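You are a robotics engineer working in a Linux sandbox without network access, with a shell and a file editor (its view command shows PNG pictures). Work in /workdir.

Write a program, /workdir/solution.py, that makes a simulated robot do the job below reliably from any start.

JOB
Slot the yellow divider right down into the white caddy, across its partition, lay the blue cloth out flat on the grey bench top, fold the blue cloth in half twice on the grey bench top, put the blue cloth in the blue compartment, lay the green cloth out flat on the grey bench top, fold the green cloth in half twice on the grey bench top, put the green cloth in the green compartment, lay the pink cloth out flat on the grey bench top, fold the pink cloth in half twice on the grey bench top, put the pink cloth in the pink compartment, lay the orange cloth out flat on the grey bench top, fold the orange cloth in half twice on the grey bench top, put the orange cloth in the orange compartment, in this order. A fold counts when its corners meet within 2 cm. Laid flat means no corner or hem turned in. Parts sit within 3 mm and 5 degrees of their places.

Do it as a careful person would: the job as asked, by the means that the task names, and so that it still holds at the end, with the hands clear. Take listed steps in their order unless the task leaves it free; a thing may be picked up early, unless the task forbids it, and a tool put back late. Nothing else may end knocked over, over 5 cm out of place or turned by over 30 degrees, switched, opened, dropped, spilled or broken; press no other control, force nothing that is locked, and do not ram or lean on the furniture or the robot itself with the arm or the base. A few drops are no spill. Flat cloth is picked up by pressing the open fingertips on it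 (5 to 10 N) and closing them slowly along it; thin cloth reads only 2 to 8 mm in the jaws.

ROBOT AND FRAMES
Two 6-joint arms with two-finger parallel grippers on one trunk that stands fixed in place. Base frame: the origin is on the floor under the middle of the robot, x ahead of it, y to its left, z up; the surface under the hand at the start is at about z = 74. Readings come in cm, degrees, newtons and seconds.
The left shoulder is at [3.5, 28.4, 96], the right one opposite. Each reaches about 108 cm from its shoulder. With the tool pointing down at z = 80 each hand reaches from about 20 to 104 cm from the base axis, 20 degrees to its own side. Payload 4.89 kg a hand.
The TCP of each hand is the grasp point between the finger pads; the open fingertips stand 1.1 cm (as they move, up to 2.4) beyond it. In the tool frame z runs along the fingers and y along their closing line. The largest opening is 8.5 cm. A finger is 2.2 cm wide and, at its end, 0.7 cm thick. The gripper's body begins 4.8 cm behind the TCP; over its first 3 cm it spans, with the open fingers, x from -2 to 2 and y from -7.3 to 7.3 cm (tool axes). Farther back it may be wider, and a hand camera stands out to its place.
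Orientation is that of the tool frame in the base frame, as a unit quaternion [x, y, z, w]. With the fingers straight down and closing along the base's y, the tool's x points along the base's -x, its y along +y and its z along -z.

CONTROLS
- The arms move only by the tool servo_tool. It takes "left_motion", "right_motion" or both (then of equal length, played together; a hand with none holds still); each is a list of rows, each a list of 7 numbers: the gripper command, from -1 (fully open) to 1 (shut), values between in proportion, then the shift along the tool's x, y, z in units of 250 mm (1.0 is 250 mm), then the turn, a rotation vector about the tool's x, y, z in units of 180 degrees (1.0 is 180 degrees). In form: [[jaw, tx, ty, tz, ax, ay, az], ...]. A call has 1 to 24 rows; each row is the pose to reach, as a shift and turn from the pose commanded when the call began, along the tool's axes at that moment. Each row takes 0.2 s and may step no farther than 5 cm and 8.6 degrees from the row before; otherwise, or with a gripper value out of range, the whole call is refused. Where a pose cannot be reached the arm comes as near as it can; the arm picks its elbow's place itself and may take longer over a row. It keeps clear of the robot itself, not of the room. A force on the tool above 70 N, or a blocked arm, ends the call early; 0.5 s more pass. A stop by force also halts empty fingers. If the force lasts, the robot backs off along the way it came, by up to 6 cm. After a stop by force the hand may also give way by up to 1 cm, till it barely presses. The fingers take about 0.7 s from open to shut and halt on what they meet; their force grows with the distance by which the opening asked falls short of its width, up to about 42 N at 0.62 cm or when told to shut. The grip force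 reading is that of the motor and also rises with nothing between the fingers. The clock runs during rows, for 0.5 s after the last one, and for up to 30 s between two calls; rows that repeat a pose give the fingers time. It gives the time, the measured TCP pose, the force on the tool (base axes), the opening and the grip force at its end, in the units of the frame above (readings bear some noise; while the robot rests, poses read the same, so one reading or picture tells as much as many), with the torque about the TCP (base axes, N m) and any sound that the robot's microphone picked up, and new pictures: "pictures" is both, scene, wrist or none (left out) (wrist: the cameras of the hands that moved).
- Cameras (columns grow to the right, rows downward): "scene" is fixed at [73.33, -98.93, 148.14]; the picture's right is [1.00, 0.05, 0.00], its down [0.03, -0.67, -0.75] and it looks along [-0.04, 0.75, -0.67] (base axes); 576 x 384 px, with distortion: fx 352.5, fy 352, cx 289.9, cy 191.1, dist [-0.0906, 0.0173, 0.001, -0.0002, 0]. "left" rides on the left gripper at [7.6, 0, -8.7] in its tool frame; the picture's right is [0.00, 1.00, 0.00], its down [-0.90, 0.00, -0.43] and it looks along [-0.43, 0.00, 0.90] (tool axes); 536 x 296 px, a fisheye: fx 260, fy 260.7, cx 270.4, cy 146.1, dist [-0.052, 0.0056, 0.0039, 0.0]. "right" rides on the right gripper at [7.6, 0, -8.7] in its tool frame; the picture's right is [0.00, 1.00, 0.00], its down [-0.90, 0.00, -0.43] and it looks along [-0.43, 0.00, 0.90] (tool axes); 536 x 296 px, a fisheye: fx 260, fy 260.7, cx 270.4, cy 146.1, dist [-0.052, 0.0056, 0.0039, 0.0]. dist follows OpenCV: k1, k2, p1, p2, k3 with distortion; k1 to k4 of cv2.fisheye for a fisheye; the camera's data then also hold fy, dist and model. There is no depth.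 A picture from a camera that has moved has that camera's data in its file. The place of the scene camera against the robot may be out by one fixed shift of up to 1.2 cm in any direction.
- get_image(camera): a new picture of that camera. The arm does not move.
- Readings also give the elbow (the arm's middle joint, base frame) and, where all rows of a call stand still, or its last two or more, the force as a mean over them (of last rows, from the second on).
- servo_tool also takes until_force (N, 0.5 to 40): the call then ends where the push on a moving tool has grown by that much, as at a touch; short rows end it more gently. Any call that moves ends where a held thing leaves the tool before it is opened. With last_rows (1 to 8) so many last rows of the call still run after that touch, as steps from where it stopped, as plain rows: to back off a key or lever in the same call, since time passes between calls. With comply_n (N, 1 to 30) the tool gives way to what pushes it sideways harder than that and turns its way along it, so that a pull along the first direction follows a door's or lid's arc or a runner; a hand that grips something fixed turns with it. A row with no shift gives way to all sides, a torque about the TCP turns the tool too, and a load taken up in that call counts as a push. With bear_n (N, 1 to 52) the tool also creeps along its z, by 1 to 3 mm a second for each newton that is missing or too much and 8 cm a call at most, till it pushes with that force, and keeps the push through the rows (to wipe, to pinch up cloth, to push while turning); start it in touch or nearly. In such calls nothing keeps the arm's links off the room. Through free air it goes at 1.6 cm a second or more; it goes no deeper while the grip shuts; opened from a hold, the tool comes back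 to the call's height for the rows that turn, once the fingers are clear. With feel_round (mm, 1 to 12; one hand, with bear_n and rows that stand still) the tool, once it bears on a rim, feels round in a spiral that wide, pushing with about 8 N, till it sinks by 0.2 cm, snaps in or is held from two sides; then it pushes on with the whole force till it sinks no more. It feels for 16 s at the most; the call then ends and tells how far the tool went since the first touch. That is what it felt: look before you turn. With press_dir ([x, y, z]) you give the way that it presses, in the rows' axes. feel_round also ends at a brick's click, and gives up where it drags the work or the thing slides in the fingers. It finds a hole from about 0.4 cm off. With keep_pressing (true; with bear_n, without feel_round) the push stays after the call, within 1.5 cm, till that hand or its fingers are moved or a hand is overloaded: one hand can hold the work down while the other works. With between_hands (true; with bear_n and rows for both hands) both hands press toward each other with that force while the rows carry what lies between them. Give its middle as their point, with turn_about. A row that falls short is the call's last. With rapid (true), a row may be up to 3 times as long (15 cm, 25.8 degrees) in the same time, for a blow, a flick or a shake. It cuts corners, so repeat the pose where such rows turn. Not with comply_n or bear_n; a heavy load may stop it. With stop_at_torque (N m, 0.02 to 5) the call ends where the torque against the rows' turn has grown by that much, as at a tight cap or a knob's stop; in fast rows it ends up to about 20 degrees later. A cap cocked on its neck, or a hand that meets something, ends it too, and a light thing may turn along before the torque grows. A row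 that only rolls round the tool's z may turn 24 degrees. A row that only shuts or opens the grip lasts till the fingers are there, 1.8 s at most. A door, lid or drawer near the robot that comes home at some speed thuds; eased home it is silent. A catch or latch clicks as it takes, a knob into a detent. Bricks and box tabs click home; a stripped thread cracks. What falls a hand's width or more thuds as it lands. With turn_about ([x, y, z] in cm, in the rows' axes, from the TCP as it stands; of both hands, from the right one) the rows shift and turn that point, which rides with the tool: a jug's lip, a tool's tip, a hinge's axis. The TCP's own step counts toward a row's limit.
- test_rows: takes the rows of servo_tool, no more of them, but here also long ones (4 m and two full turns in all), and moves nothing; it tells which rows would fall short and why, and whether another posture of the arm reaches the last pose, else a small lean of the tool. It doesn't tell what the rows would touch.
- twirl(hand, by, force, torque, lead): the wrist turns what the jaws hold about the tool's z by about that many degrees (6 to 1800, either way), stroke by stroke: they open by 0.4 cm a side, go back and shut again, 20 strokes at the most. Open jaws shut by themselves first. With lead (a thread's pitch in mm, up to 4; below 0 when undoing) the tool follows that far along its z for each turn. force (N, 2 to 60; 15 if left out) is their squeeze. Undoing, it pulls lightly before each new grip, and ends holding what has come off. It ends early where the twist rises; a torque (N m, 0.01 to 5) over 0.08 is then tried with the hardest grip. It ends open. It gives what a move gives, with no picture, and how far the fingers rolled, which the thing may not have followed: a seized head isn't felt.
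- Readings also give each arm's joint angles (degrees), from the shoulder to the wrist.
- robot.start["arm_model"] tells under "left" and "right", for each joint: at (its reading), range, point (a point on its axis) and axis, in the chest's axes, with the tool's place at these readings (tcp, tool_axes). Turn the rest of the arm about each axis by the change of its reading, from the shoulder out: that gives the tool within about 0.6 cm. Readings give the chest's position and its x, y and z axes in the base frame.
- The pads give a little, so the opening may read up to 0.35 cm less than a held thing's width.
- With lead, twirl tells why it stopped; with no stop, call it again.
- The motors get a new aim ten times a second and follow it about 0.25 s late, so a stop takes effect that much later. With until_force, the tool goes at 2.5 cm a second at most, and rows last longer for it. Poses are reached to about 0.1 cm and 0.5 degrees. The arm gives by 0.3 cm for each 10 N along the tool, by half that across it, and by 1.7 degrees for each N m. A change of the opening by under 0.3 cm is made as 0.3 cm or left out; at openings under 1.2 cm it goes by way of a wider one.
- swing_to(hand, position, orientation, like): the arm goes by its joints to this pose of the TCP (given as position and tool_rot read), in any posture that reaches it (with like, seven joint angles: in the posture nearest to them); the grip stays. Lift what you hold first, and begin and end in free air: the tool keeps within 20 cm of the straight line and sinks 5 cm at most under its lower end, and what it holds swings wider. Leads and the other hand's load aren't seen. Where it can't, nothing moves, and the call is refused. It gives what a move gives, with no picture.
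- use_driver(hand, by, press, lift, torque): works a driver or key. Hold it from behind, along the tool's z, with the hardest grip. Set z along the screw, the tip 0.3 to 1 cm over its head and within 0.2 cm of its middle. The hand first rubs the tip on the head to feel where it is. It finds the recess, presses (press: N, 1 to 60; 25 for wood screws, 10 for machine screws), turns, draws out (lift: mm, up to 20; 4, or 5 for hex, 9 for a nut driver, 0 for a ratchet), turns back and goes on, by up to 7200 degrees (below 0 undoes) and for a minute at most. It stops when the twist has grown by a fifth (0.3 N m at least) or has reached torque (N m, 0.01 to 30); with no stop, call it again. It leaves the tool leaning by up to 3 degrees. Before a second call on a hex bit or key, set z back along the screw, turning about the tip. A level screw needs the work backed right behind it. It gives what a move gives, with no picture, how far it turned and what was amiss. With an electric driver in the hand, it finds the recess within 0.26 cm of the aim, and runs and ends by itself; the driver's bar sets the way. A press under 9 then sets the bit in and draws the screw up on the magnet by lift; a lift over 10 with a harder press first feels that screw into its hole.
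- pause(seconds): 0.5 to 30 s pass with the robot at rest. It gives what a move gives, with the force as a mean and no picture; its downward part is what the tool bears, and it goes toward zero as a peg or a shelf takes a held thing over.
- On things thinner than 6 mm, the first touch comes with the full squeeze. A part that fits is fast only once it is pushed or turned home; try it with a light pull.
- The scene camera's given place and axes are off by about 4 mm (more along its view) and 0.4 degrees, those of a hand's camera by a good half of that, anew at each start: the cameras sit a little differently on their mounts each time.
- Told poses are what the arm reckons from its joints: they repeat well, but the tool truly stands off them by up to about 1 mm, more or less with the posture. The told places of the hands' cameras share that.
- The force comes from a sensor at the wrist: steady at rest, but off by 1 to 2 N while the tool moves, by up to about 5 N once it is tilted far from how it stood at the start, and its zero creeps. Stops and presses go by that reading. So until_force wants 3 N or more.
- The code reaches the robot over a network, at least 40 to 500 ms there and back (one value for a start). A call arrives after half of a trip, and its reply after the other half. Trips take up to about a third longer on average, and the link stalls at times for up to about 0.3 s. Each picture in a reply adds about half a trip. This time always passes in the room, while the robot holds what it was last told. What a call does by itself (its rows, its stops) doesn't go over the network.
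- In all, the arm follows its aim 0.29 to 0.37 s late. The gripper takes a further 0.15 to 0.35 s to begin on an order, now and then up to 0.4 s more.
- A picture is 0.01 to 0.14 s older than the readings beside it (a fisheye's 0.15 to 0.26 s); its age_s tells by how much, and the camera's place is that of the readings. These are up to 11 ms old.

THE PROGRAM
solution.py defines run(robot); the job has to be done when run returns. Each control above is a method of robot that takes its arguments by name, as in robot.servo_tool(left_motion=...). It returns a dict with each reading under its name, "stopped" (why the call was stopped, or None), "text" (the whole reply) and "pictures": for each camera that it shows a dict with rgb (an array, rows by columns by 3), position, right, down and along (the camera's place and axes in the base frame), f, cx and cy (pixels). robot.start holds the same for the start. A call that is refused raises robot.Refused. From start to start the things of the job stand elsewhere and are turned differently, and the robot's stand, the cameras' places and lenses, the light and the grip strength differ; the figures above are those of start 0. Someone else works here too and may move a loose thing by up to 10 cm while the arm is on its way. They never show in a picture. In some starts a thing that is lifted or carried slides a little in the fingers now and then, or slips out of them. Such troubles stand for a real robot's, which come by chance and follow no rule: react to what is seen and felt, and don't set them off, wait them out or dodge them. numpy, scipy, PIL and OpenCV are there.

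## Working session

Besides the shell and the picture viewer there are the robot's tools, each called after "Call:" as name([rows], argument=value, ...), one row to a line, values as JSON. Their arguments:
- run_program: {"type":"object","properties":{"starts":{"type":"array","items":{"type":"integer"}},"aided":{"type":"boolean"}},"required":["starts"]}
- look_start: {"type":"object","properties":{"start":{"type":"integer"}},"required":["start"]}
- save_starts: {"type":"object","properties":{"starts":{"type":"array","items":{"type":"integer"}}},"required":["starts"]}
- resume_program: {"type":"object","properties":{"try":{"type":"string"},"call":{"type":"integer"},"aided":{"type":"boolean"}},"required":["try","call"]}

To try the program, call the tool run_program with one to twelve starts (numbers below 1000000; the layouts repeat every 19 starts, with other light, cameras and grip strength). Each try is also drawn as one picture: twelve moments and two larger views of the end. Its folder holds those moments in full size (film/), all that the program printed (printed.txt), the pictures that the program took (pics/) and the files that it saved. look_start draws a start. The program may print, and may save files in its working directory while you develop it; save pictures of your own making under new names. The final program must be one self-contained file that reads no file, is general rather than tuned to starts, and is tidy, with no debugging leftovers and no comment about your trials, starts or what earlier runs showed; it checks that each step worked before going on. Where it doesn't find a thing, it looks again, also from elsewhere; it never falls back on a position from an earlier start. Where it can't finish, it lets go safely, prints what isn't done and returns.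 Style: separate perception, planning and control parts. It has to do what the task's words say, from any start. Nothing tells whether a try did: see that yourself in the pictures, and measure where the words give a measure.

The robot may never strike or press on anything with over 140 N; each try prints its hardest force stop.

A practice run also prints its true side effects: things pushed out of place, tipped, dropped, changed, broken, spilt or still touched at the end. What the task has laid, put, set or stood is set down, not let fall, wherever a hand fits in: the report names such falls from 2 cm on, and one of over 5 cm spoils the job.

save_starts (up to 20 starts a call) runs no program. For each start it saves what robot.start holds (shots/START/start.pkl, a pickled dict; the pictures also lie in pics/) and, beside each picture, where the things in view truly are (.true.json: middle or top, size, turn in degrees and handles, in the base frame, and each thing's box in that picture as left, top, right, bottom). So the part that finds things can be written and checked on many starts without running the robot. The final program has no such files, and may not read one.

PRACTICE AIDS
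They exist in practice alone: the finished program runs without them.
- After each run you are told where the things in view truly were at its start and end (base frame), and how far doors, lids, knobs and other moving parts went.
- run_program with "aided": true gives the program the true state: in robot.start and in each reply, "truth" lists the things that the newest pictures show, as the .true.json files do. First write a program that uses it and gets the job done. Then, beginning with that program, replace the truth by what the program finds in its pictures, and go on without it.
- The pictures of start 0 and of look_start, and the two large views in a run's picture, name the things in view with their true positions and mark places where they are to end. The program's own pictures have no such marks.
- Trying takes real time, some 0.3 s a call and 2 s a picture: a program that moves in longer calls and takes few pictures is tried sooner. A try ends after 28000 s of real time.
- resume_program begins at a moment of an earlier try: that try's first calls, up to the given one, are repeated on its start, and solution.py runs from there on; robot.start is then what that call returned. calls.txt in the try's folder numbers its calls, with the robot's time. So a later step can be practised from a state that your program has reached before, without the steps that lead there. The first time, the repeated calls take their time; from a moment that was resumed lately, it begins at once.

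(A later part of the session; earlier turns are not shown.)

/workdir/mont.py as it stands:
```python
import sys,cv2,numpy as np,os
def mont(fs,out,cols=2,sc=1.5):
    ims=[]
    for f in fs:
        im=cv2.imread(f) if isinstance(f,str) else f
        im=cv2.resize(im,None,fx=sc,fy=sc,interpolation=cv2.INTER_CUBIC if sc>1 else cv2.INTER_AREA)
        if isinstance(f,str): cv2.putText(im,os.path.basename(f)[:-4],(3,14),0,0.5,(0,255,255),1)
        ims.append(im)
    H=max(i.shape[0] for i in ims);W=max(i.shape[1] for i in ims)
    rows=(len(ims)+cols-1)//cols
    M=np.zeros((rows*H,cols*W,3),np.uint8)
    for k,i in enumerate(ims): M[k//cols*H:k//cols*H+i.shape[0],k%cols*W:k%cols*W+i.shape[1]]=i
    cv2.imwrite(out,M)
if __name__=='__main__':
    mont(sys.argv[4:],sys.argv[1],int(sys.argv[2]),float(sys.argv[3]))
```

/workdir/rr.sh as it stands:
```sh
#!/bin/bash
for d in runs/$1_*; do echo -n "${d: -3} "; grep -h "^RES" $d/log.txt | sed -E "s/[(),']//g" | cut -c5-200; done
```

Call:
run_program(starts=[209,229,211,212,213,215,216,218,220,222,226,227], aided=true)

```text
start 209: the program ran to its end; ended at 170 s after 73 calls; force stops 0; side effects: none; picture: runs/033_start209/film.png
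truly, at the start (base frame, cm): yellow divider middle [64.0, -21.0, 77.2], turned -90.0 degrees; blue cloth middle [54.8, 20.2, 75.8], its own corners [[59.8, 21.9, 74.1], [52.1, 24.3, 74.1], [45.1, 11.2, 74.3], [65.0, 14.9, 74.1]], 36% lying open; grey bench top top [70.0, -12.7, 74.0], turned -90.0 degrees; blue compartment top [55.6, -33.6, 74.4], turned -90.0 degrees; green cloth middle [74.4, 30.7, 75.7], its own corners [[78.0, 31.1, 74.1], [74.8, 24.8, 74.1], [80.7, 28.3, 77.3], [77.4, 41.4, 74.1]], 24% lying open; green compartment top [55.6, -50.4, 74.4], turned -90.0 degrees; pink cloth middle [86.8, 13.5, 75.4], its own corners [[82.6, 21.9, 74.1], [83.2, 12.2, 74.1], [92.4, 2.2, 74.1], [97.4, 11.3, 74.5]], 29% lying open; pink compartment top [72.4, -33.6, 74.4], turned -90.0 degrees; orange cloth middle [86.2, -12.5, 75.5], its own corners [[84.2, -3.5, 74.1], [90.4, -11.4, 74.1], [91.0, -22.7, 74.5], [74.4, -9.6, 74.1]], 38% lying open; orange compartment top [72.4, -50.4, 74.4], turned -90.0 degrees; white cloth caddy middle [64.0, -42.0, 76.0], turned -90.0 degrees; divider stand middle [64.0, -21.0, 75.1], turned -90.0 degrees
truly, at the end (base frame, cm): yellow divider middle [64.0, -21.1, 77.2], turned -90.0 degrees; blue cloth middle [51.8, -32.8, 76.3], its own corners [[50.2, -26.4, 76.3], [48.6, -26.8, 77.4], [48.9, -25.5, 76.9], [43.5, -36.2, 74.1]], 28% lying open; grey bench top top [70.0, -12.7, 74.0], turned -90.0 degrees; blue compartment top [55.6, -33.6, 74.4], turned -90.0 degrees; green cloth middle [74.4, 30.7, 75.7], its own corners [[78.0, 31.1, 74.1], [74.8, 24.8, 74.1], [80.7, 28.2, 77.2], [77.4, 41.4, 74.1]], 24% lying open; green compartment top [55.6, -50.4, 74.4], turned -90.0 degrees; pink cloth middle [86.8, 13.5,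 75.3], its own corners [[82.6, 21.9, 74.1], [83.2, 12.2, 74.1], [92.4, 2.2, 74.1], [97.4, 11.3, 74.5]], 29% lying open; pink compartment top [72.4, -33.6, 74.4], turned -90.0 degrees; orange cloth middle [86.2, -12.5, 75.5], its own corners [[84.2, -3.5, 74.1], [90.4, -11.4, 74.1], [91.0, -22.7, 74.5], [74.4, -9.6, 74.1]], 38% lying open; orange compartment top [72.4, -50.4, 74.4], turned -90.0 degrees; white cloth caddy middle [64.0, -42.0, 76.0], turned -90.0 degrees; divider stand middle [64.0, -21.0, 75.1], turned -90.0 degrees

start 229: the program ran to its end; ended at 152 s after 57 calls; force stops 0; side effects: none; picture: runs/033_start229/film.png
truly, at the start (base frame, cm): yellow divider middle [64.0, -16.0, 77.2], turned -90.0 degrees; blue cloth middle [54.8, 25.2, 75.8], its own corners [[59.8, 26.9, 74.1], [52.1, 29.3, 74.1], [45.1, 16.2, 74.3], [65.0, 19.9, 74.1]], 36% lying open; grey bench top top [70.0, -7.7, 74.0], turned -90.0 degrees; blue compartment top [55.6, -28.6, 74.4], turned -90.0 degrees; green cloth middle [74.2, 36.4, 75.7], its own corners [[77.2, 35.9, 74.1], [71.4, 27.7, 76.2], [79.7, 33.1, 78.0], [76.8, 47.6, 74.1]], 25% lying open; green compartment top [55.6, -45.4, 74.4], turned -90.0 degrees; pink cloth middle [90.0, 17.8, 75.4], its own corners [[85.2, 23.8, 74.1], [84.4, 16.0, 74.1], [97.6, 8.1, 74.1], [98.3, 11.3, 74.2]], 26% lying open; pink compartment top [72.4, -28.6, 74.4], turned -90.0 degrees; orange cloth middle [86.2, -7.5, 75.5], its own corners [[84.2, 1.5, 74.1], [90.4, -6.4, 74.1], [91.0, -17.7, 74.5], [74.4, -4.6, 74.1]], 38% lying open; orange compartment top [72.4, -45.4, 74.4], turned -90.0 degrees; divider stand middle [64.0, -16.0, 75.1], turned -90.0 degrees; white cloth caddy middle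 [64.0, -37.0, 76.0], turned -90.0 degrees
truly, at the end (base frame, cm): yellow divider middle [64.0, -16.0, 77.2], turned -90.0 degrees; blue cloth middle [66.5, 15.8, 74.6], its own corners [[69.6, 24.3, 74.1], [64.9, 12.6, 76.1], [69.3, 23.2, 76.0], [69.4, 24.3, 74.4]], 27% lying open; grey bench top top [70.0, -7.7, 74.0], turned -90.0 degrees; blue compartment top [55.6, -28.6, 74.4], turned -90.0 degrees; green cloth middle [74.2, 36.4, 75.7], its own corners [[77.2, 35.9, 74.1], [71.4, 27.7, 76.2], [79.7, 33.1, 78.0], [76.8, 47.6, 74.1]], 25% lying open; green compartment top [55.6, -45.4, 74.4], turned -90.0 degrees; pink cloth middle [90.0, 17.8, 75.4], its own corners [[85.2, 23.8, 74.1], [84.4, 16.0, 74.1], [97.6, 8.1, 74.1], [98.3, 11.3, 74.2]], 26% lying open; pink compartment top [72.4, -28.6, 74.4], turned -90.0 degrees; orange cloth middle [86.2, -7.5, 75.5], its own corners [[84.2, 1.5, 74.1], [90.4, -6.4, 74.1], [91.0, -17.7, 74.5], [74.4, -4.6, 74.1]], 38% lying open; orange compartment top [72.4, -45.4, 74.4], turned -90.0 degrees; divider stand middle [64.0, -16.0, 75.1], turned -90.0 degrees

start 211: the program ran to its end; ended at 170 s after 72 calls; force stops 0; side effects: none; picture: runs/033_start211/film.png
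truly, at the start (base frame, cm): yellow divider middle [59.0, -21.0, 77.2], turned -90.0 degrees; blue cloth middle [49.8, 20.2, 75.8], its own corners [[54.8, 21.9, 74.1], [47.1, 24.3, 74.1], [40.1, 11.2, 74.3], [60.0, 14.9, 74.1]], 36% lying open; grey bench top top [65.0, -12.7, 74.0], turned -90.0 degrees; blue compartment top [50.6, -33.6, 74.4], turned -90.0 degrees; green cloth middle [69.5, 30.8, 75.8], its own corners [[71.9, 30.5, 74.1], [69.9, 24.2, 74.3], [74.8, 31.1, 78.0], [73.6, 40.7, 74.1]], 22% lying open; green compartment top [50.6, -50.4, 74.4], turned -90.0 degrees; pink cloth middle [82.7, 11.2, 75.4], its own corners [[78.9, 18.0, 74.1], [79.5, 10.2, 74.1], [89.2, -0.3, 74.1], [80.2, 9.1, 75.0]], 22% lying open; pink compartment top [67.4, -33.6, 74.4], turned -90.0 degrees; orange cloth middle [81.2, -12.5, 75.5], its own corners [[79.2, -3.5, 74.1], [85.4, -11.4, 74.1], [86.0, -22.7, 74.5], [69.4, -9.6, 74.1]], 38% lying open; orange compartment top [67.4, -50.4, 74.4], turned -90.0 degrees; divider stand middle [59.0, -21.0, 75.1], turned -90.0 degrees; white cloth caddy middle [59.0, -42.0, 76.0], turned -90.0 degrees
truly, at the end (base frame, cm): yellow divider middle [59.0, -21.0, 77.2], turned -90.0 degrees; blue cloth middle [51.0, -34.0, 74.9], its own corners [[46.5, -28.3, 76.8], [45.8, -28.4, 75.1], [45.4, -28.0, 75.6], [45.2, -28.4, 76.4]], 26% lying open; grey bench top top [65.0, -12.7, 74.0], turned -90.0 degrees; blue compartment top [50.6, -33.6, 74.4], turned -90.0 degrees; green cloth middle [69.5, 30.8, 75.8], its own corners [[71.9, 30.5, 74.1], [69.9, 24.2, 74.3], [74.8, 31.1, 78.0], [73.6, 40.7, 74.1]], 22% lying open; green compartment top [50.6, -50.4, 74.4], turned -90.0 degrees; pink cloth middle [82.7, 11.2,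 75.4], its own corners [[78.9, 18.0, 74.1], [79.4, 10.3, 74.1], [89.2, -0.3, 74.1], [80.3, 9.2, 75.0]], 22% lying open; pink compartment top [67.4, -33.6, 74.4], turned -90.0 degrees; orange cloth middle [81.2, -12.5, 75.5], its own corners [[79.2, -3.5, 74.1], [85.4, -11.4, 74.1], [86.0, -22.7, 74.5], [69.4, -9.6, 74.1]], 38% lying open; orange compartment top [67.4, -50.4, 74.4], turned -90.0 degrees; divider stand middle [59.0, -21.0, 75.1], turned -90.0 degrees; white cloth caddy middle [59.0, -42.0, 76.0], turned -90.0 degrees

start 212: the program ran to its end; ended at 157 s after 63 calls; force stops 0; side effects: none; picture: runs/033_start212/film.png
truly, at the start (base frame, cm): yellow divider middle [49.0, -21.0, 77.2], turned -90.0 degrees; blue cloth middle [39.7, 20.2, 75.8], its own corners [[44.8, 21.9, 74.1], [37.1, 24.3, 74.1], [30.1, 11.2, 74.3], [50.0, 14.9, 74.1]], 36% lying open; grey bench top top [55.0, -12.7, 74.0], turned -90.0 degrees; blue compartment top [40.6, -33.6, 74.4], turned -90.0 degrees; green cloth middle [60.5, 28.4, 75.6], its own corners [[64.4, 20.8, 74.1], [68.2, 32.6, 75.7], [51.0, 37.6, 74.1], [49.9, 19.9, 76.7]], 46% lying open; green compartment top [40.6, -50.4, 74.4], turned -90.0 degrees; pink cloth middle [67.0, 11.4, 75.5], its own corners [[63.3, 19.5, 74.1], [63.6, 12.1, 74.1], [72.3, -0.1, 74.1], [75.3, 4.7, 74.8]], 24% lying open; pink compartment top [57.4, -33.6, 74.4], turned -90.0 degrees; orange cloth middle [71.2, -12.5, 75.5], its own corners [[69.2, -3.4, 74.1], [75.4, -11.4, 74.1], [76.0, -22.7, 74.5], [59.4, -9.6, 74.1]], 38% lying open; orange compartment top [57.4, -50.4, 74.4], turned -90.0 degrees; white cloth caddy middle [49.0, -42.0, 76.0], turned -90.0 degrees; divider stand middle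 [49.0, -21.0, 75.1], turned -90.0 degrees
truly, at the end (base frame, cm): yellow divider middle [49.0, -21.1, 77.2], turned -90.0 degrees; blue cloth middle [44.9, -33.4, 76.1], its own corners [[48.2, -26.0, 74.5], [45.3, -25.7, 74.5], [54.7, -31.4, 74.5], [53.1, -38.8, 74.7]], 34% lying open; grey bench top top [55.0, -12.7, 74.0], turned -90.0 degrees; blue compartment top [40.6, -33.6, 74.4], turned -90.0 degrees; green cloth middle [60.5, 28.4, 75.6], its own corners [[64.4, 20.8, 74.1], [68.2, 32.6, 75.7], [51.0, 37.6, 74.1], [49.9, 19.6, 76.6]], 47% lying open; green compartment top [40.6, -50.4, 74.4], turned -90.0 degrees; pink cloth middle [67.0, 11.3, 75.4], its own corners [[63.3, 19.5, 74.1], [63.6, 12.1, 74.1], [72.2, -0.1, 74.1], [74.9, 4.1, 74.9]], 24% lying open; pink compartment top [57.4, -33.6, 74.4], turned -90.0 degrees; orange cloth middle [71.2, -12.5, 75.5], its own corners [[69.2, -3.3, 74.1], [75.4, -11.4, 74.1], [76.0, -22.7, 74.5], [59.4, -9.6, 74.1]], 38% lying open; orange compartment top [57.4, -50.4, 74.4], turned -90.0 degrees; white cloth caddy middle [49.0, -42.0, 76.0], turned -90.0 degrees; divider stand middle [49.0, -21.0, 75.1], turned -90.0 degrees

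start 213: the program ran to its end; ended at 158 s after 73 calls; force stops 0; side effects: none; picture: runs/033_start213/film.png
truly, at the start (base frame, cm): yellow divider middle [54.0, -21.0, 77.2], turned -90.0 degrees; blue cloth middle [44.7, 20.2, 75.8], its own corners [[49.8, 21.9, 74.1], [42.1, 24.3, 74.1], [35.1, 11.2, 74.3], [55.0, 14.9, 74.1]], 36% lying open; grey bench top top [60.0, -12.7, 74.0], turned -90.0 degrees; blue compartment top [45.6, -33.6, 74.4], turned -90.0 degrees; green cloth middle [64.0, 30.7, 75.8], its own corners [[67.1, 31.2, 74.1], [64.9, 24.2, 74.1], [69.5, 27.5, 77.5], [69.0, 39.3, 74.1]], 23% lying open; green compartment top [45.6, -50.4, 74.4], turned -90.0 degrees; pink cloth middle [78.2, 12.8, 75.4], its own corners [[73.9, 19.5, 74.1], [71.7, 11.4, 74.1], [84.6, 2.1, 74.1], [87.1, 7.4, 74.5]], 29% lying open; pink compartment top [62.4, -33.6, 74.4], turned -90.0 degrees; orange cloth middle [76.2, -12.5, 75.5], its own corners [[74.2, -3.4, 74.1], [80.4, -11.4, 74.1], [81.0, -22.7, 74.5], [64.4, -9.6, 74.1]], 38% lying open; orange compartment top [62.4, -50.4, 74.4], turned -90.0 degrees; white cloth caddy middle [54.0, -42.0, 76.0], turned -90.0 degrees; divider stand middle [54.0, -21.0, 75.1], turned -90.0 degrees
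truly, at the end (base frame, cm): yellow divider middle [54.0, -21.0, 77.2], turned -90.0 degrees; blue cloth middle [44.5, -33.8, 74.9], its own corners [[39.9, -27.5, 76.4], [37.6, -29.7, 76.5], [37.5, -29.5, 77.1], [38.4, -29.9, 76.9]], 28% lying open; grey bench top top [60.0, -12.7, 74.0], turned -90.0 degrees; blue compartment top [45.6, -33.6, 74.4], turned -90.0 degrees; green cloth middle [64.0, 30.7, 75.8], its own corners [[67.1, 31.2, 74.1], [64.9, 24.2, 74.1], [69.5, 27.5, 77.5], [69.0, 39.3, 74.1]], 23% lying open; green compartment top [45.6, -50.4, 74.4], turned -90.0 degrees; pink cloth middle [78.3, 12.8, 75.3], its own corners [[73.9, 19.5, 74.1], [71.7, 11.4, 74.1], [84.6, 2.1, 74.1], [87.2, 7.4, 74.5]], 29% lying open; pink compartment top [62.4, -33.6, 74.4], turned -90.0 degrees; orange cloth middle [76.2, -12.5, 75.5], its own corners [[74.2, -3.4, 74.1], [80.4, -11.4, 74.1], [81.0, -22.7, 74.5], [64.4, -9.6, 74.1]], 38% lying open; orange compartment top [62.4, -50.4, 74.4], turned -90.0 degrees; white cloth caddy middle [54.0, -42.0, 76.0], turned -90.0 degrees; divider stand middle [54.0, -21.0, 75.1], turned -90.0 degrees

start 215: the program ran to its end; ended at 166 s after 70 calls; force stops 0; side effects: none; picture: runs/033_start215/film.png
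truly, at the start (base frame, cm): yellow divider middle [64.0, -11.0, 77.2], turned -90.0 degrees; blue cloth middle [54.8, 30.2, 75.8], its own corners [[59.8, 31.9, 74.1], [52.1, 34.3, 74.1], [45.1, 21.2, 74.3], [65.0, 24.9, 74.1]], 36% lying open; grey bench top top [70.0, -2.7, 74.0], turned -90.0 degrees; blue compartment top [55.6, -23.6, 74.4], turned -90.0 degrees; green cloth middle [74.6, 41.8, 75.8], its own corners [[77.4, 41.0, 74.1], [74.8, 34.7, 75.9], [80.1, 39.5, 77.0], [76.5, 53.4, 74.1]], 23% lying open; green compartment top [55.6, -40.4, 74.4], turned -90.0 degrees; pink cloth middle [87.3, 23.2, 75.5], its own corners [[83.5, 29.7, 74.1], [82.3, 21.4, 74.1], [92.1, 11.0, 74.1], [97.1, 23.5, 74.5]], 30% lying open; pink compartment top [72.4, -23.6, 74.4], turned -90.0 degrees; orange cloth middle [86.2, -2.5, 75.5], its own corners [[84.2, 6.5, 74.1], [90.4, -1.4, 74.1], [91.0, -12.7, 74.5], [74.4, 0.4, 74.1]], 38% lying open; orange compartment top [72.4, -40.4, 74.4], turned -90.0 degrees; divider stand middle [64.0, -11.0, 75.1], turned -90.0 degrees; white cloth caddy middle [64.0, -32.0, 76.0], turned -90.0 degrees
truly, at the end (base frame, cm): yellow divider middle [64.0, -11.1, 77.2], turned -90.0 degrees; blue cloth middle [55.0, -23.5, 74.8], its own corners [[60.9, -29.1, 75.1], [61.0, -27.4, 76.1], [61.2, -28.6, 76.8], [60.6, -28.5, 75.1]], 26% lying open; grey bench top top [70.0, -2.7, 74.0], turned -90.0 degrees; blue compartment top [55.6, -23.6, 74.4], turned -90.0 degrees; green cloth middle [74.6, 41.8, 75.8], its own corners [[77.4, 41.0, 74.1], [74.8, 34.7, 75.9], [80.1, 39.5, 77.0], [76.5, 53.4, 74.1]], 23% lying open; green compartment top [55.6, -40.4, 74.4], turned -90.0 degrees; pink cloth middle [87.3, 23.2, 75.5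], its own corners [[83.5, 29.7, 74.1], [82.3, 21.4, 74.1], [92.1, 11.0, 74.1], [97.1, 23.5, 74.5]], 30% lying open; pink compartment top [72.4, -23.6, 74.4], turned -90.0 degrees; orange cloth middle [86.2, -2.5, 75.5], its own corners [[84.2, 6.5, 74.1], [90.4, -1.4, 74.1], [91.0, -12.7, 74.5], [74.4, 0.4, 74.1]], 38% lying open; orange compartment top [72.4, -40.4, 74.4], turned -90.0 degrees; divider stand middle [64.0, -11.0, 75.1], turned -90.0 degrees; white cloth caddy middle [64.0, -32.0, 76.0], turned -90.0 degrees

start 216: the program ran to its end; ended at 153 s after 72 calls; force stops 0; side effects: none; picture: runs/033_start216/film.png
truly, at the start (base frame, cm): yellow divider middle [69.0, -21.0, 77.2], turned -90.0 degrees; blue cloth middle [59.8, 20.2, 75.8], its own corners [[64.8, 21.9, 74.1], [57.1, 24.3, 74.1], [50.1, 11.2, 74.3], [70.0, 14.9, 74.1]], 36% lying open; grey bench top top [75.0, -12.7, 74.0], turned -90.0 degrees; blue compartment top [60.6, -33.6, 74.4], turned -90.0 degrees; green cloth middle [78.9, 31.6, 75.9], its own corners [[82.5, 31.7, 74.1], [79.4, 25.6, 77.6], [84.2, 27.3, 76.5], [82.5, 41.9, 74.1]], 23% lying open; green compartment top [60.6, -50.4, 74.4], turned -90.0 degrees; pink cloth middle [89.5, 9.6, 75.3], its own corners [[85.5, 15.8, 74.3], [85.7, 7.3, 74.1], [94.9, -1.4, 74.1], [100.4, 7.4, 74.3]], 29% lying open; pink compartment top [77.4, -33.6, 74.4], turned -90.0 degrees; orange cloth middle [91.2, -12.5, 75.5], its own corners [[89.2, -3.5, 74.1], [95.4, -11.4, 74.1], [96.0, -22.7, 74.5], [79.4, -9.6, 74.1]], 38% lying open; orange compartment top [77.4, -50.4, 74.4], turned -90.0 degrees; white cloth caddy middle [69.0, -42.0, 76.0], turned -90.0 degrees; divider stand middle [69.0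, -21.0, 75.1], turned -90.0 degrees
truly, at the end (base frame, cm): yellow divider middle [69.0, -21.0, 77.2], turned -90.0 degrees; blue cloth middle [61.0, -33.6, 74.9], its own corners [[55.7, -28.6, 77.0], [55.6, -28.6, 74.7], [55.3, -28.2, 74.8], [55.0, -27.5, 76.0]], 26% lying open; grey bench top top [75.0, -12.7, 74.0], turned -90.0 degrees; blue compartment top [60.6, -33.6, 74.4], turned -90.0 degrees; green cloth middle [78.9, 31.6, 75.9], its own corners [[82.5, 31.7, 74.1], [79.4, 25.6, 77.6], [84.2, 27.3, 76.5], [82.5, 41.9, 74.1]], 23% lying open; green compartment top [60.6, -50.4, 74.4], turned -90.0 degrees; pink cloth middle [89.5, 9.6, 75.3], its own corners [[85.5, 15.8, 74.3], [85.7, 7.3, 74.1], [94.9, -1.4, 74.1], [100.4, 7.4, 74.3]], 29% lying open; pink compartment top [77.4, -33.6, 74.4], turned -90.0 degrees; orange cloth middle [91.2, -12.5, 75.5], its own corners [[89.2, -3.4, 74.1], [95.4, -11.4, 74.1], [96.0, -22.7, 74.5], [79.4, -9.6, 74.1]], 38% lying open; orange compartment top [77.4, -50.4, 74.4], turned -90.0 degrees; divider stand middle [69.0, -21.0, 75.1], turned -90.0 degrees; white cloth caddy middle [69.0, -42.0, 76.0], turned -90.0 degrees

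start 218: the program ran to its end; ended at 171 s after 74 calls; force stops 0; side effects: none; picture: runs/033_start218/film.png
truly, at the start (base frame, cm): yellow divider middle [54.0, -16.0, 77.2], turned -90.0 degrees; blue cloth middle [44.8, 25.2, 75.8], its own corners [[49.8, 26.9, 74.1], [42.1, 29.3, 74.1], [35.1, 16.2, 74.3], [55.0, 19.9, 74.1]], 36% lying open; grey bench top top [60.0, -7.7, 74.0], turned -90.0 degrees; blue compartment top [45.6, -28.6, 74.4], turned -90.0 degrees; green cloth middle [63.8, 36.5, 75.6], its own corners [[67.5, 36.3, 74.1], [65.3, 29.6, 74.3], [69.4, 35.0, 77.9], [67.6, 46.0, 74.1]], 23% lying open; green compartment top [45.6, -45.4, 74.4], turned -90.0 degrees; pink cloth middle [76.7, 16.8, 75.6], its own corners [[73.0, 23.8, 74.1], [71.7, 15.9, 74.1], [82.7, 5.8, 74.1], [85.5, 11.7, 75.4]], 24% lying open; pink compartment top [62.4, -28.6, 74.4], turned -90.0 degrees; orange cloth middle [76.2, -7.5, 75.5], its own corners [[74.2, 1.5, 74.1], [80.4, -6.4, 74.1], [81.0, -17.7, 74.5], [64.4, -4.6, 74.1]], 38% lying open; orange compartment top [62.4, -45.4, 74.4], turned -90.0 degrees; white cloth caddy middle [54.0, -37.0, 76.0], turned -90.0 degrees; divider stand middle [54.0, -16.0, 75.1], turned -90.0 degrees
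truly, at the end (base frame, cm): yellow divider middle [54.0, -16.0, 77.2], turned -90.0 degrees; blue cloth middle [46.1, -27.7, 74.8], its own corners [[52.7, -21.1, 74.5], [50.2, -23.5, 76.1], [50.7, -22.9, 76.4], [51.6, -22.1, 74.6]], 28% lying open; grey bench top top [60.0, -7.7, 74.0], turned -90.0 degrees; blue compartment top [45.6, -28.6, 74.4], turned -90.0 degrees; green cloth middle [63.8, 36.5, 75.6], its own corners [[67.5, 36.3, 74.1], [65.3, 29.6, 74.3], [69.4, 35.0, 77.9], [67.6, 46.0, 74.1]], 23% lying open; green compartment top [45.6, -45.4, 74.4], turned -90.0 degrees; pink cloth middle [76.7, 16.9, 75.5], its own corners [[73.0, 23.8, 74.1], [72.1, 16.1, 74.1], [82.7, 5.8, 74.1], [85.6, 11.7, 75.3]], 24% lying open; pink compartment top [62.4, -28.6, 74.4], turned -90.0 degrees; orange cloth middle [76.2, -7.5, 75.5], its own corners [[74.2, 1.5, 74.1], [80.4, -6.4, 74.1], [81.0, -17.7, 74.5], [64.4, -4.6, 74.1]], 38% lying open; orange compartment top [62.4, -45.4, 74.4], turned -90.0 degrees; white cloth caddy middle [54.0, -37.0, 76.0], turned -90.0 degrees; divider stand middle [54.0, -16.0, 75.1], turned -90.0 degrees

start 220: the program ran to its end; ended at 171 s after 73 calls; force stops 0; side effects: none; picture: runs/033_start220/film.png
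truly, at the start (base frame, cm): yellow divider middle [64.0, -26.0, 77.2], turned -90.0 degrees; blue cloth middle [54.7, 15.2, 75.8], its own corners [[59.8, 16.9, 74.1], [52.1, 19.4, 74.1], [45.1, 6.2, 74.3], [65.0, 9.9, 74.1]], 36% lying open; grey bench top top [70.0, -17.7, 74.0], turned -90.0 degrees; blue compartment top [55.6, -38.6, 74.4], turned -90.0 degrees; green cloth middle [74.5, 26.7, 75.8], its own corners [[77.3, 26.2, 74.1], [75.3, 19.3, 74.4], [79.8, 23.8, 78.0], [75.1, 38.8, 74.1]], 23% lying open; green compartment top [55.6, -55.4, 74.4], turned -90.0 degrees; pink cloth middle [85.3, 7.6, 75.2], its own corners [[81.3, 14.0, 74.1], [80.4, 6.9, 74.1], [90.2, -4.0, 74.1], [94.1, 2.7, 75.3]], 25% lying open; pink compartment top [72.4, -38.6, 74.4], turned -90.0 degrees; orange cloth middle [86.2, -17.5, 75.5], its own corners [[84.2, -8.4, 74.1], [90.4, -16.4, 74.1], [91.0, -27.7, 74.5], [74.4, -14.6, 74.1]], 38% lying open; orange compartment top [72.4, -55.4, 74.4], turned -90.0 degrees; divider stand middle [64.0, -26.0, 75.1], turned -90.0 degrees; white cloth caddy middle [64.0, -47.0, 76.0], turned -90.0 degrees
truly, at the end (base frame, cm): yellow divider middle [64.0, -26.1, 77.2], turned -90.0 degrees; blue cloth middle [51.9, -38.1, 76.4], its own corners [[50.8, -30.5, 75.1], [49.4, -31.7, 77.7], [45.9, -30.6, 78.6], [41.8, -40.9, 74.1]], 35% lying open; grey bench top top [70.0, -17.7, 74.0], turned -90.0 degrees; blue compartment top [55.6, -38.6, 74.4], turned -90.0 degrees; green cloth middle [74.5, 26.7, 75.8], its own corners [[77.3, 26.2, 74.1], [75.3, 19.3, 74.4], [79.8, 23.8, 78.0], [75.1, 38.8, 74.1]], 23% lying open; green compartment top [55.6, -55.4, 74.4], turned -90.0 degrees; pink cloth middle [85.3, 7.6, 75.2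], its own corners [[81.3, 14.0, 74.1], [80.3, 7.0, 74.1], [90.2, -4.0, 74.1], [94.1, 2.6, 75.3]], 25% lying open; pink compartment top [72.4, -38.6, 74.4], turned -90.0 degrees; orange cloth middle [86.2, -17.5, 75.5], its own corners [[84.2, -8.4, 74.1], [90.4, -16.4, 74.1], [91.0, -27.7, 74.5], [74.4, -14.6, 74.1]], 38% lying open; orange compartment top [72.4, -55.4, 74.4], turned -90.0 degrees; white cloth caddy middle [64.0, -47.0, 76.0], turned -90.0 degrees; divider stand middle [64.0, -26.0, 75.1], turned -90.0 degrees

start 222: the program ran to its end; ended at 188 s after 70 calls; force stops 0; side effects: none; picture: runs/033_start222/film.png
truly, at the start (base frame, cm): yellow divider middle [69.0, -16.0, 77.2], turned -90.0 degrees; blue cloth middle [59.7, 25.2, 75.8], its own corners [[64.8, 26.9, 74.1], [57.1, 29.4, 74.1], [50.1, 16.2, 74.3], [70.0, 19.9, 74.1]], 36% lying open; grey bench top top [75.0, -7.7, 74.0], turned -90.0 degrees; blue compartment top [60.6, -28.6, 74.4], turned -90.0 degrees; green cloth middle [78.7, 36.3, 75.7], its own corners [[82.2, 36.0, 74.1], [80.5, 29.7, 74.4], [83.6, 34.7, 79.4], [82.6, 47.0, 74.1]], 27% lying open; green compartment top [60.6, -45.4, 74.4], turned -90.0 degrees; pink cloth middle [92.3, 18.5, 75.3], its own corners [[86.2, 22.8, 74.3], [85.2, 16.6, 74.1], [100.9, 10.0, 74.1], [101.8, 12.9, 74.2]], 27% lying open; pink compartment top [77.4, -28.6, 74.4], turned -90.0 degrees; orange cloth middle [91.2, -7.5, 75.5], its own corners [[89.2, 1.6, 74.1], [95.4, -6.4, 74.1], [96.0, -17.7, 74.5], [79.4, -4.6, 74.1]], 38% lying open; orange compartment top [77.4, -45.4, 74.4], turned -90.0 degrees; white cloth caddy middle [69.0, -37.0, 76.0], turned -90.0 degrees; divider stand middle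 [69.0, -16.0, 75.1], turned -90.0 degrees
truly, at the end (base frame, cm): yellow divider middle [69.0, -16.0, 77.2], turned -90.0 degrees; blue cloth middle [57.6, -28.5, 75.7], its own corners [[61.9, -22.0, 74.5], [51.1, -34.1, 78.7], [67.1, -23.4, 74.7], [63.9, -23.8, 74.5]], 30% lying open; grey bench top top [75.0, -7.7, 74.0], turned -90.0 degrees; blue compartment top [60.6, -28.6, 74.4], turned -90.0 degrees; green cloth middle [78.7, 36.3, 75.7], its own corners [[82.2, 36.0, 74.1], [80.5, 29.7, 74.4], [83.6, 34.7, 79.4], [82.6, 47.0, 74.1]], 27% lying open; green compartment top [60.6, -45.4, 74.4], turned -90.0 degrees; pink cloth middle [92.3, 18.5, 75.3], its own corners [[86.2, 22.8, 74.3], [85.2, 16.6, 74.1], [100.9, 10.0, 74.1], [101.8, 12.9, 74.2]], 27% lying open; pink compartment top [77.4, -28.6, 74.4], turned -90.0 degrees; orange cloth middle [91.2, -7.5, 75.5], its own corners [[89.2, 1.6, 74.1], [95.4, -6.4, 74.1], [96.0, -17.7, 74.5], [79.4, -4.6, 74.1]], 38% lying open; orange compartment top [77.4, -45.4, 74.4], turned -90.0 degrees; white cloth caddy middle [69.0, -37.0, 76.0], turned -90.0 degrees; divider stand middle [69.0, -16.0, 75.1], turned -90.0 degrees

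start 226: the program ran to its end; ended at 177 s after 77 calls; force stops 0; side effects: none; picture: runs/033_start226/film.png
truly, at the start (base frame, cm): yellow divider middle [54.0, -26.0, 77.2], turned -90.0 degrees; blue cloth middle [44.8, 15.2, 75.8], its own corners [[49.8, 16.9, 74.1], [42.1, 19.3, 74.1], [35.1, 6.2, 74.3], [55.0, 9.9, 74.1]], 36% lying open; grey bench top top [60.0, -17.7, 74.0], turned -90.0 degrees; blue compartment top [45.6, -38.6, 74.4], turned -90.0 degrees; green cloth middle [70.9, 23.4, 75.6], its own corners [[75.9, 22.5, 74.1], [68.7, 16.3, 74.1], [75.5, 20.4, 76.1], [79.1, 30.3, 74.1]], 25% lying open; green compartment top [45.6, -55.4, 74.4], turned -90.0 degrees; pink cloth middle [74.9, 4.0, 75.2], its own corners [[70.5, 10.0, 74.2], [66.8, 4.4, 74.1], [80.3, -7.6, 74.3], [82.1, -4.0, 74.2]], 28% lying open; pink compartment top [62.4, -38.6, 74.4], turned -90.0 degrees; orange cloth middle [76.2, -17.5, 75.5], its own corners [[74.2, -8.5, 74.1], [80.4, -16.4, 74.1], [81.0, -27.7, 74.5], [64.4, -14.6, 74.1]], 38% lying open; orange compartment top [62.4, -55.4, 74.4], turned -90.0 degrees; white cloth caddy middle [54.0, -47.0, 76.0], turned -90.0 degrees; divider stand middle [54.0, -26.0, 75.1], turned -90.0 degrees
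truly, at the end (base frame, cm): yellow divider middle [54.0, -26.0, 77.2], turned -90.0 degrees; blue cloth middle [45.3, -39.5, 74.8], its own corners [[50.9, -34.5, 74.7], [50.0, -32.9, 76.6], [50.2, -33.5, 76.7], [51.0, -34.0, 74.7]], 26% lying open; grey bench top top [60.0, -17.7, 74.0], turned -90.0 degrees; blue compartment top [45.6, -38.6, 74.4], turned -90.0 degrees; green cloth middle [70.9, 23.4, 75.6], its own corners [[75.9, 22.4, 74.1], [68.7, 16.3, 74.1], [75.5, 20.5, 76.2], [79.1, 30.3, 74.1]], 25% lying open; green compartment top [45.6, -55.4, 74.4], turned -90.0 degrees; pink cloth middle [74.9, 4.0, 75.1], its own corners [[70.5, 10.0, 74.2], [66.8, 4.5, 74.1], [80.3, -7.6, 74.3], [82.1, -4.0, 74.2]], 28% lying open; pink compartment top [62.4, -38.6, 74.4], turned -90.0 degrees; orange cloth middle [76.2, -17.5, 75.5], its own corners [[74.2, -8.5, 74.1], [80.4, -16.4, 74.1], [81.0, -27.7, 74.5], [64.4, -14.6, 74.1]], 38% lying open; orange compartment top [62.4, -55.4, 74.4], turned -90.0 degrees; white cloth caddy middle [54.0, -47.0, 76.0], turned -90.0 degrees; divider stand middle [54.0, -26.0, 75.1], turned -90.0 degrees

start 227: the program ran to its end; ended at 167 s after 71 calls; force stops 0; side effects: none; picture: runs/033_start227/film.png
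truly, at the start (base frame, cm): yellow divider middle [69.0, -31.0, 77.2], turned -90.0 degrees; blue cloth middle [59.8, 10.2, 75.8], its own corners [[64.8, 11.9, 74.1], [57.1, 14.4, 74.1], [50.1, 1.2, 74.3], [70.0, 4.9, 74.1]], 36% lying open; grey bench top top [75.0, -22.7, 74.0], turned -90.0 degrees; blue compartment top [60.6, -43.6, 74.4], turned -90.0 degrees; green cloth middle [78.9, 21.3, 75.7], its own corners [[82.6, 21.0, 74.1], [79.7, 14.3, 74.1], [84.7, 22.3, 79.0], [82.0, 32.5, 74.1]], 26% lying open; green compartment top [60.6, -60.4, 74.4], turned -90.0 degrees; pink cloth middle [90.8, 3.2, 75.5], its own corners [[84.7, 9.0, 74.5], [80.3, 3.9, 74.1], [98.4, -5.8, 74.1], [101.1, 4.2, 74.3]], 35% lying open; pink compartment top [77.4, -43.6, 74.4], turned -90.0 degrees; orange cloth middle [91.2, -22.5, 75.5], its own corners [[89.2, -13.4, 74.1], [95.4, -21.4, 74.1], [96.0, -32.7, 74.5], [79.5, -19.6, 74.1]], 38% lying open; orange compartment top [77.4, -60.4, 74.4], turned -90.0 degrees; divider stand middle [69.0, -31.0, 75.1], turned -90.0 degrees; white cloth caddy middle [69.0, -52.0, 76.0], turned -90.0 degrees
truly, at the end (base frame, cm): yellow divider middle [69.0, -31.0, 77.2], turned -90.0 degrees; blue cloth middle [60.8, -43.0, 75.0], its own corners [[67.0, -36.0, 74.5], [55.4, -40.0, 76.1], [68.3, -38.4, 75.5], [68.0, -37.1, 74.9]], 27% lying open; grey bench top top [75.0, -22.7, 74.0], turned -90.0 degrees; blue compartment top [60.6, -43.6, 74.4], turned -90.0 degrees; green cloth middle [78.9, 21.3, 75.7], its own corners [[82.6, 21.0, 74.1], [79.7, 14.3, 74.1], [84.7, 22.3, 79.0], [82.0, 32.5, 74.1]], 26% lying open; green compartment top [60.6, -60.4, 74.4], turned -90.0 degrees; pink cloth middle [90.7, 3.2, 75.4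], its own corners [[84.7, 9.0, 74.5], [80.1, 3.8, 74.1], [98.4, -5.8, 74.1], [101.1, 4.2, 74.3]], 35% lying open; pink compartment top [77.4, -43.6, 74.4], turned -90.0 degrees; orange cloth middle [91.2, -22.5, 75.5], its own corners [[89.2, -13.4, 74.1], [95.4, -21.4, 74.1], [96.0, -32.7, 74.5], [79.5, -19.6, 74.1]], 38% lying open; orange compartment top [77.4, -60.4, 74.4], turned -90.0 degrees; white cloth caddy middle [69.0, -52.0, 76.0], turned -90.0 degrees; divider stand middle [69.0, -31.0, 75.1], turned -90.0 degrees
```

```bash
cd /workdir && ./rr.sh 033
```

```text
209 0/3.0 56 T40 s9 [0.1 0.3] 0.35/0.41 0.35/0.35 MAX 1.9 long[0.1 1.8 1.8] lat[0.0 0.5 0.8] z[1.9 2.2 0.4 0.5] E-0.6 top 2.2
    sk 60 MAX 0.9 long[-0.5 0.3 0.3] lat[0.2 0.3 0.5] z[1.3 2.1 0.1 0.2] E-0.2 top 2.2
    S1 73 0.2 0.2 MAX 12.0 long[-6.6 -5.0 -5.3] lat[9.8 9.4 10.7] z[0.1 2.3 3.4 2.9]
211 0/4.0 55 T40 s9 [0.1 0.2] 0.41/0.36 0.41/0.32 MAX 3.1 long[-2.5 0.4 0.6] lat[1.5 1.5 2.0] z[1.3 2.6 0.7 0.8] E-0.3 top 2.9
    sk 59 MAX 1.8 long[-1.6 -0.0 0.2] lat[0.6 0.4 0.9] z[1.1 2.1 0.1 0.2] E-0.4 top 2.1
    S2 72 0.36 0.36 MAX 1.3 long[-1.3 -0.6 -0.2] lat[0.1 -0.0 0.4] z[2.4 2.8 1.1 1.6]
212 45/3.6 50 T40 s12 [0.9 1.7] 0.24/0.29 0.24/0.29 MAX 1.9 long[-1.6 0.3 -0.1] lat[0.1 -0.2 0.1] z[0.7 0.8 0.1 0.2] E-0.3 top 1.7
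    S1 63 0.2 0.2 MAX 15.2 long[-9.3 -6.4 -1.8] lat[5.9 5.6 -7.4] z[0.5 0.5 0.5 0.7]
213 0/3.0 55 T40 s9 [0.1 0.3] 0.48/0.41 0.43/0.36 MAX 2.6 long[-1.1 1.3 1.4] lat[-0.3 -0.2 0.3] z[1.9 2.0 0.3 0.4] E-0.4 top 2.0
    sk 59 MAX 1.1 long[-0.7 0.2 0.3] lat[0.1 -0.1 0.4] z[1.3 1.6 0.1 0.2] E-0.5 top 1.7
    S1 73 0.24 0.24 MAX 3.2 long[-1.6 0.8 0.9] lat[2.4 0.2 0.4] z[2.9 2.4 2.5 3.1]
215 45/2.8 57 T10 s6 [0.7 0.9] 0.20/0.15 0.20/0.15 MAX 2.2 long[-1.4 0.8 0.2] lat[-0.6 -0.1 0.1] z[1.0 1.0 0.1 0.8] E-0.2 top 2.1
    S2 70 0.43 0.43 MAX 1.7 long[-1.2 0.5 -0.1] lat[-0.2 -0.3 -0.6] z[2.8 2.1 1.1 1.1]
216 0/4.0 55 T40 s9 [0.1 0.4] 0.40/0.40 0.40/0.40 MAX 2.5 long[-1.5 0.8 1.0] lat[-0.3 -0.1 0.2] z[1.9 2.0 0.2 0.3] E-0.5 top 2.0
    sk 59 MAX 1.0 long[-0.9 -0.2 0.0] lat[-0.3 -0.2 0.1] z[1.4 1.7 0.1 0.2] E-0.5 top 1.8
    S2 72 0.36 0.36 MAX 1.3 long[-0.7 -0.6 -0.3] lat[-1.1 -1.1 -0.7] z[2.0 3.0 0.7 0.8]
218 45/3.6 61 T40 s9 [0.8 0.9] 0.28/0.28 0.28/0.28 MAX 2.7 long[-0.7 1.6 -1.0] lat[-0.5 0.6 -0.1] z[2.4 2.1 0.1 0.2] E0.4 top 2.4
    S1 74 0.36 0.32 MAX 3.5 long[-0.5 2.1 0.9] lat[-0.6 1.7 0.8] z[2.4 2.1 0.5 0.6]
220 0/3.0 56 T40 s9 [0.1 1.5] 0.44/0.48 0.44/0.48 MAX 2.2 long[-1.7 0.2 0.5] lat[0.6 0.5 1.0] z[1.2 1.9 0.1 0.2] E-0.4 top 2.0
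    sk 60 MAX 0.9 long[-0.8 -0.2 0.1] lat[0.1 -0.1 0.5] z[0.7 1.7 0.1 0.2] E-0.4 top 1.7
    S1 73 0.23 0.23 MAX 13.8 long[-8.9 -7.5 -4.0] lat[10.5 9.3 10.3] z[0.1 1.1 3.7 4.6]
222 45/2.8 57 T10 s9 [0.9 1.5] 0.23/0.23 0.23/0.23 MAX 10.7 long[-10.0 -1.2 -1.6] lat[-3.5 0.6 0.7] z[1.2 1.7 0.1 0.3] E0.5 top 3.6
    S2 70 0.23 0.23 MAX 19.2 long[-15.8 -5.2 -3.2] lat[-10.9 1.3 -0.4] z[0.7 4.7 0.5 0.5]
226 0/4.0 60 T25 s9 [0.9 1.0] 0.37/0.33 0.37/0.33 MAX 2.4 long[-0.4 2.0 1.9] lat[-0.0 -0.3 0.1] z[1.8 2.0 0.3 0.5] E-0.4 top 2.0
    sk 64 MAX 1.3 long[-0.2 0.5 0.5] lat[0.4 -0.7 -0.4] z[1.7 1.6 0.2 0.4] E0.0 top 1.7
    S2 77 0.44 0.44 MAX 1.8 long[-0.2 0.6 0.8] lat[0.6 -1.0 -0.6] z[2.7 2.6 0.7 0.7]
227 45/3.6 57 T10 s9 [1.0 1.5] 0.21/0.27 0.21/0.27 MAX 11.4 long[-10.7 -0.0 -0.7] lat[-3.2 0.6 1.0] z[0.9 2.0 0.1 0.2] E1.3 top 3.5
    S1 71 0.32 0.32 MAX 13.0 long[-12.9 -1.3 -0.3] lat[-1.6 2.4 1.3] z[1.5 2.1 0.5 0.9]
229 45/2.8 57 T10 s9 [1.0 1.2] 0.21/0.29 0.21/0.23 MAX 12.6 long[-9.0 0.8 0.6] lat[-7.2 0.8 0.9] z[2.0 2.1 0.1 0.4] E-0.2 top 4.0
 "solution.py" line 1278 in choose     raise Trouble"the arms cannot get at it" <run_path>.Trouble: the arms cannot get at it 
```

```bash
cd /workdir
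cat pv.py; python3 pv.py 3 1 033_start216:48,50,55,59,67,72 033_start211:48,50,55,59,67,72; ls runs/033_start216/*.pkl
```

```text
import sys,pickle,glob,cv2,numpy as np
from mont import mont
T=[]
for a in sys.argv[3:]:
    d,ns=a.split(':')
    for n in ns.split(','):
        x=pickle.load(open(f'runs/{d}/v{int(n):04d}.pkl','rb')); im=np.ascontiguousarray(x['pic']['rgb'][:,:,::-1])
        if x['cam']!='scene' and sys.argv[2]!='1': im=np.ascontiguousarray(im[40:,120:420])
        cv2.putText(im,f"{d[-3:]}#{n}",(2,12),0,0.45,(0,0,255),1); T.append(im)
mont(T,'v/a.png',int(sys.argv[1]),float(sys.argv[2]))
runs/033_start216/v0001.pkl
runs/033_start216/v0003.pkl
runs/033_start216/v0005.pkl
runs/033_start216/v0007.pkl
runs/033_start216/v0009.pkl
runs/033_start216/v0011.pkl
runs/033_start216/v0016.pkl
runs/033_start216/v0027.pkl
runs/033_start216/v0032.pkl
runs/033_start216/v0042.pkl
runs/033_start216/v0048.pkl
runs/033_start216/v0050.pkl
runs/033_start216/v0055.pkl
runs/033_start216/v0059.pkl
runs/033_start216/v0067.pkl
runs/033_start216/v0072.pkl
```

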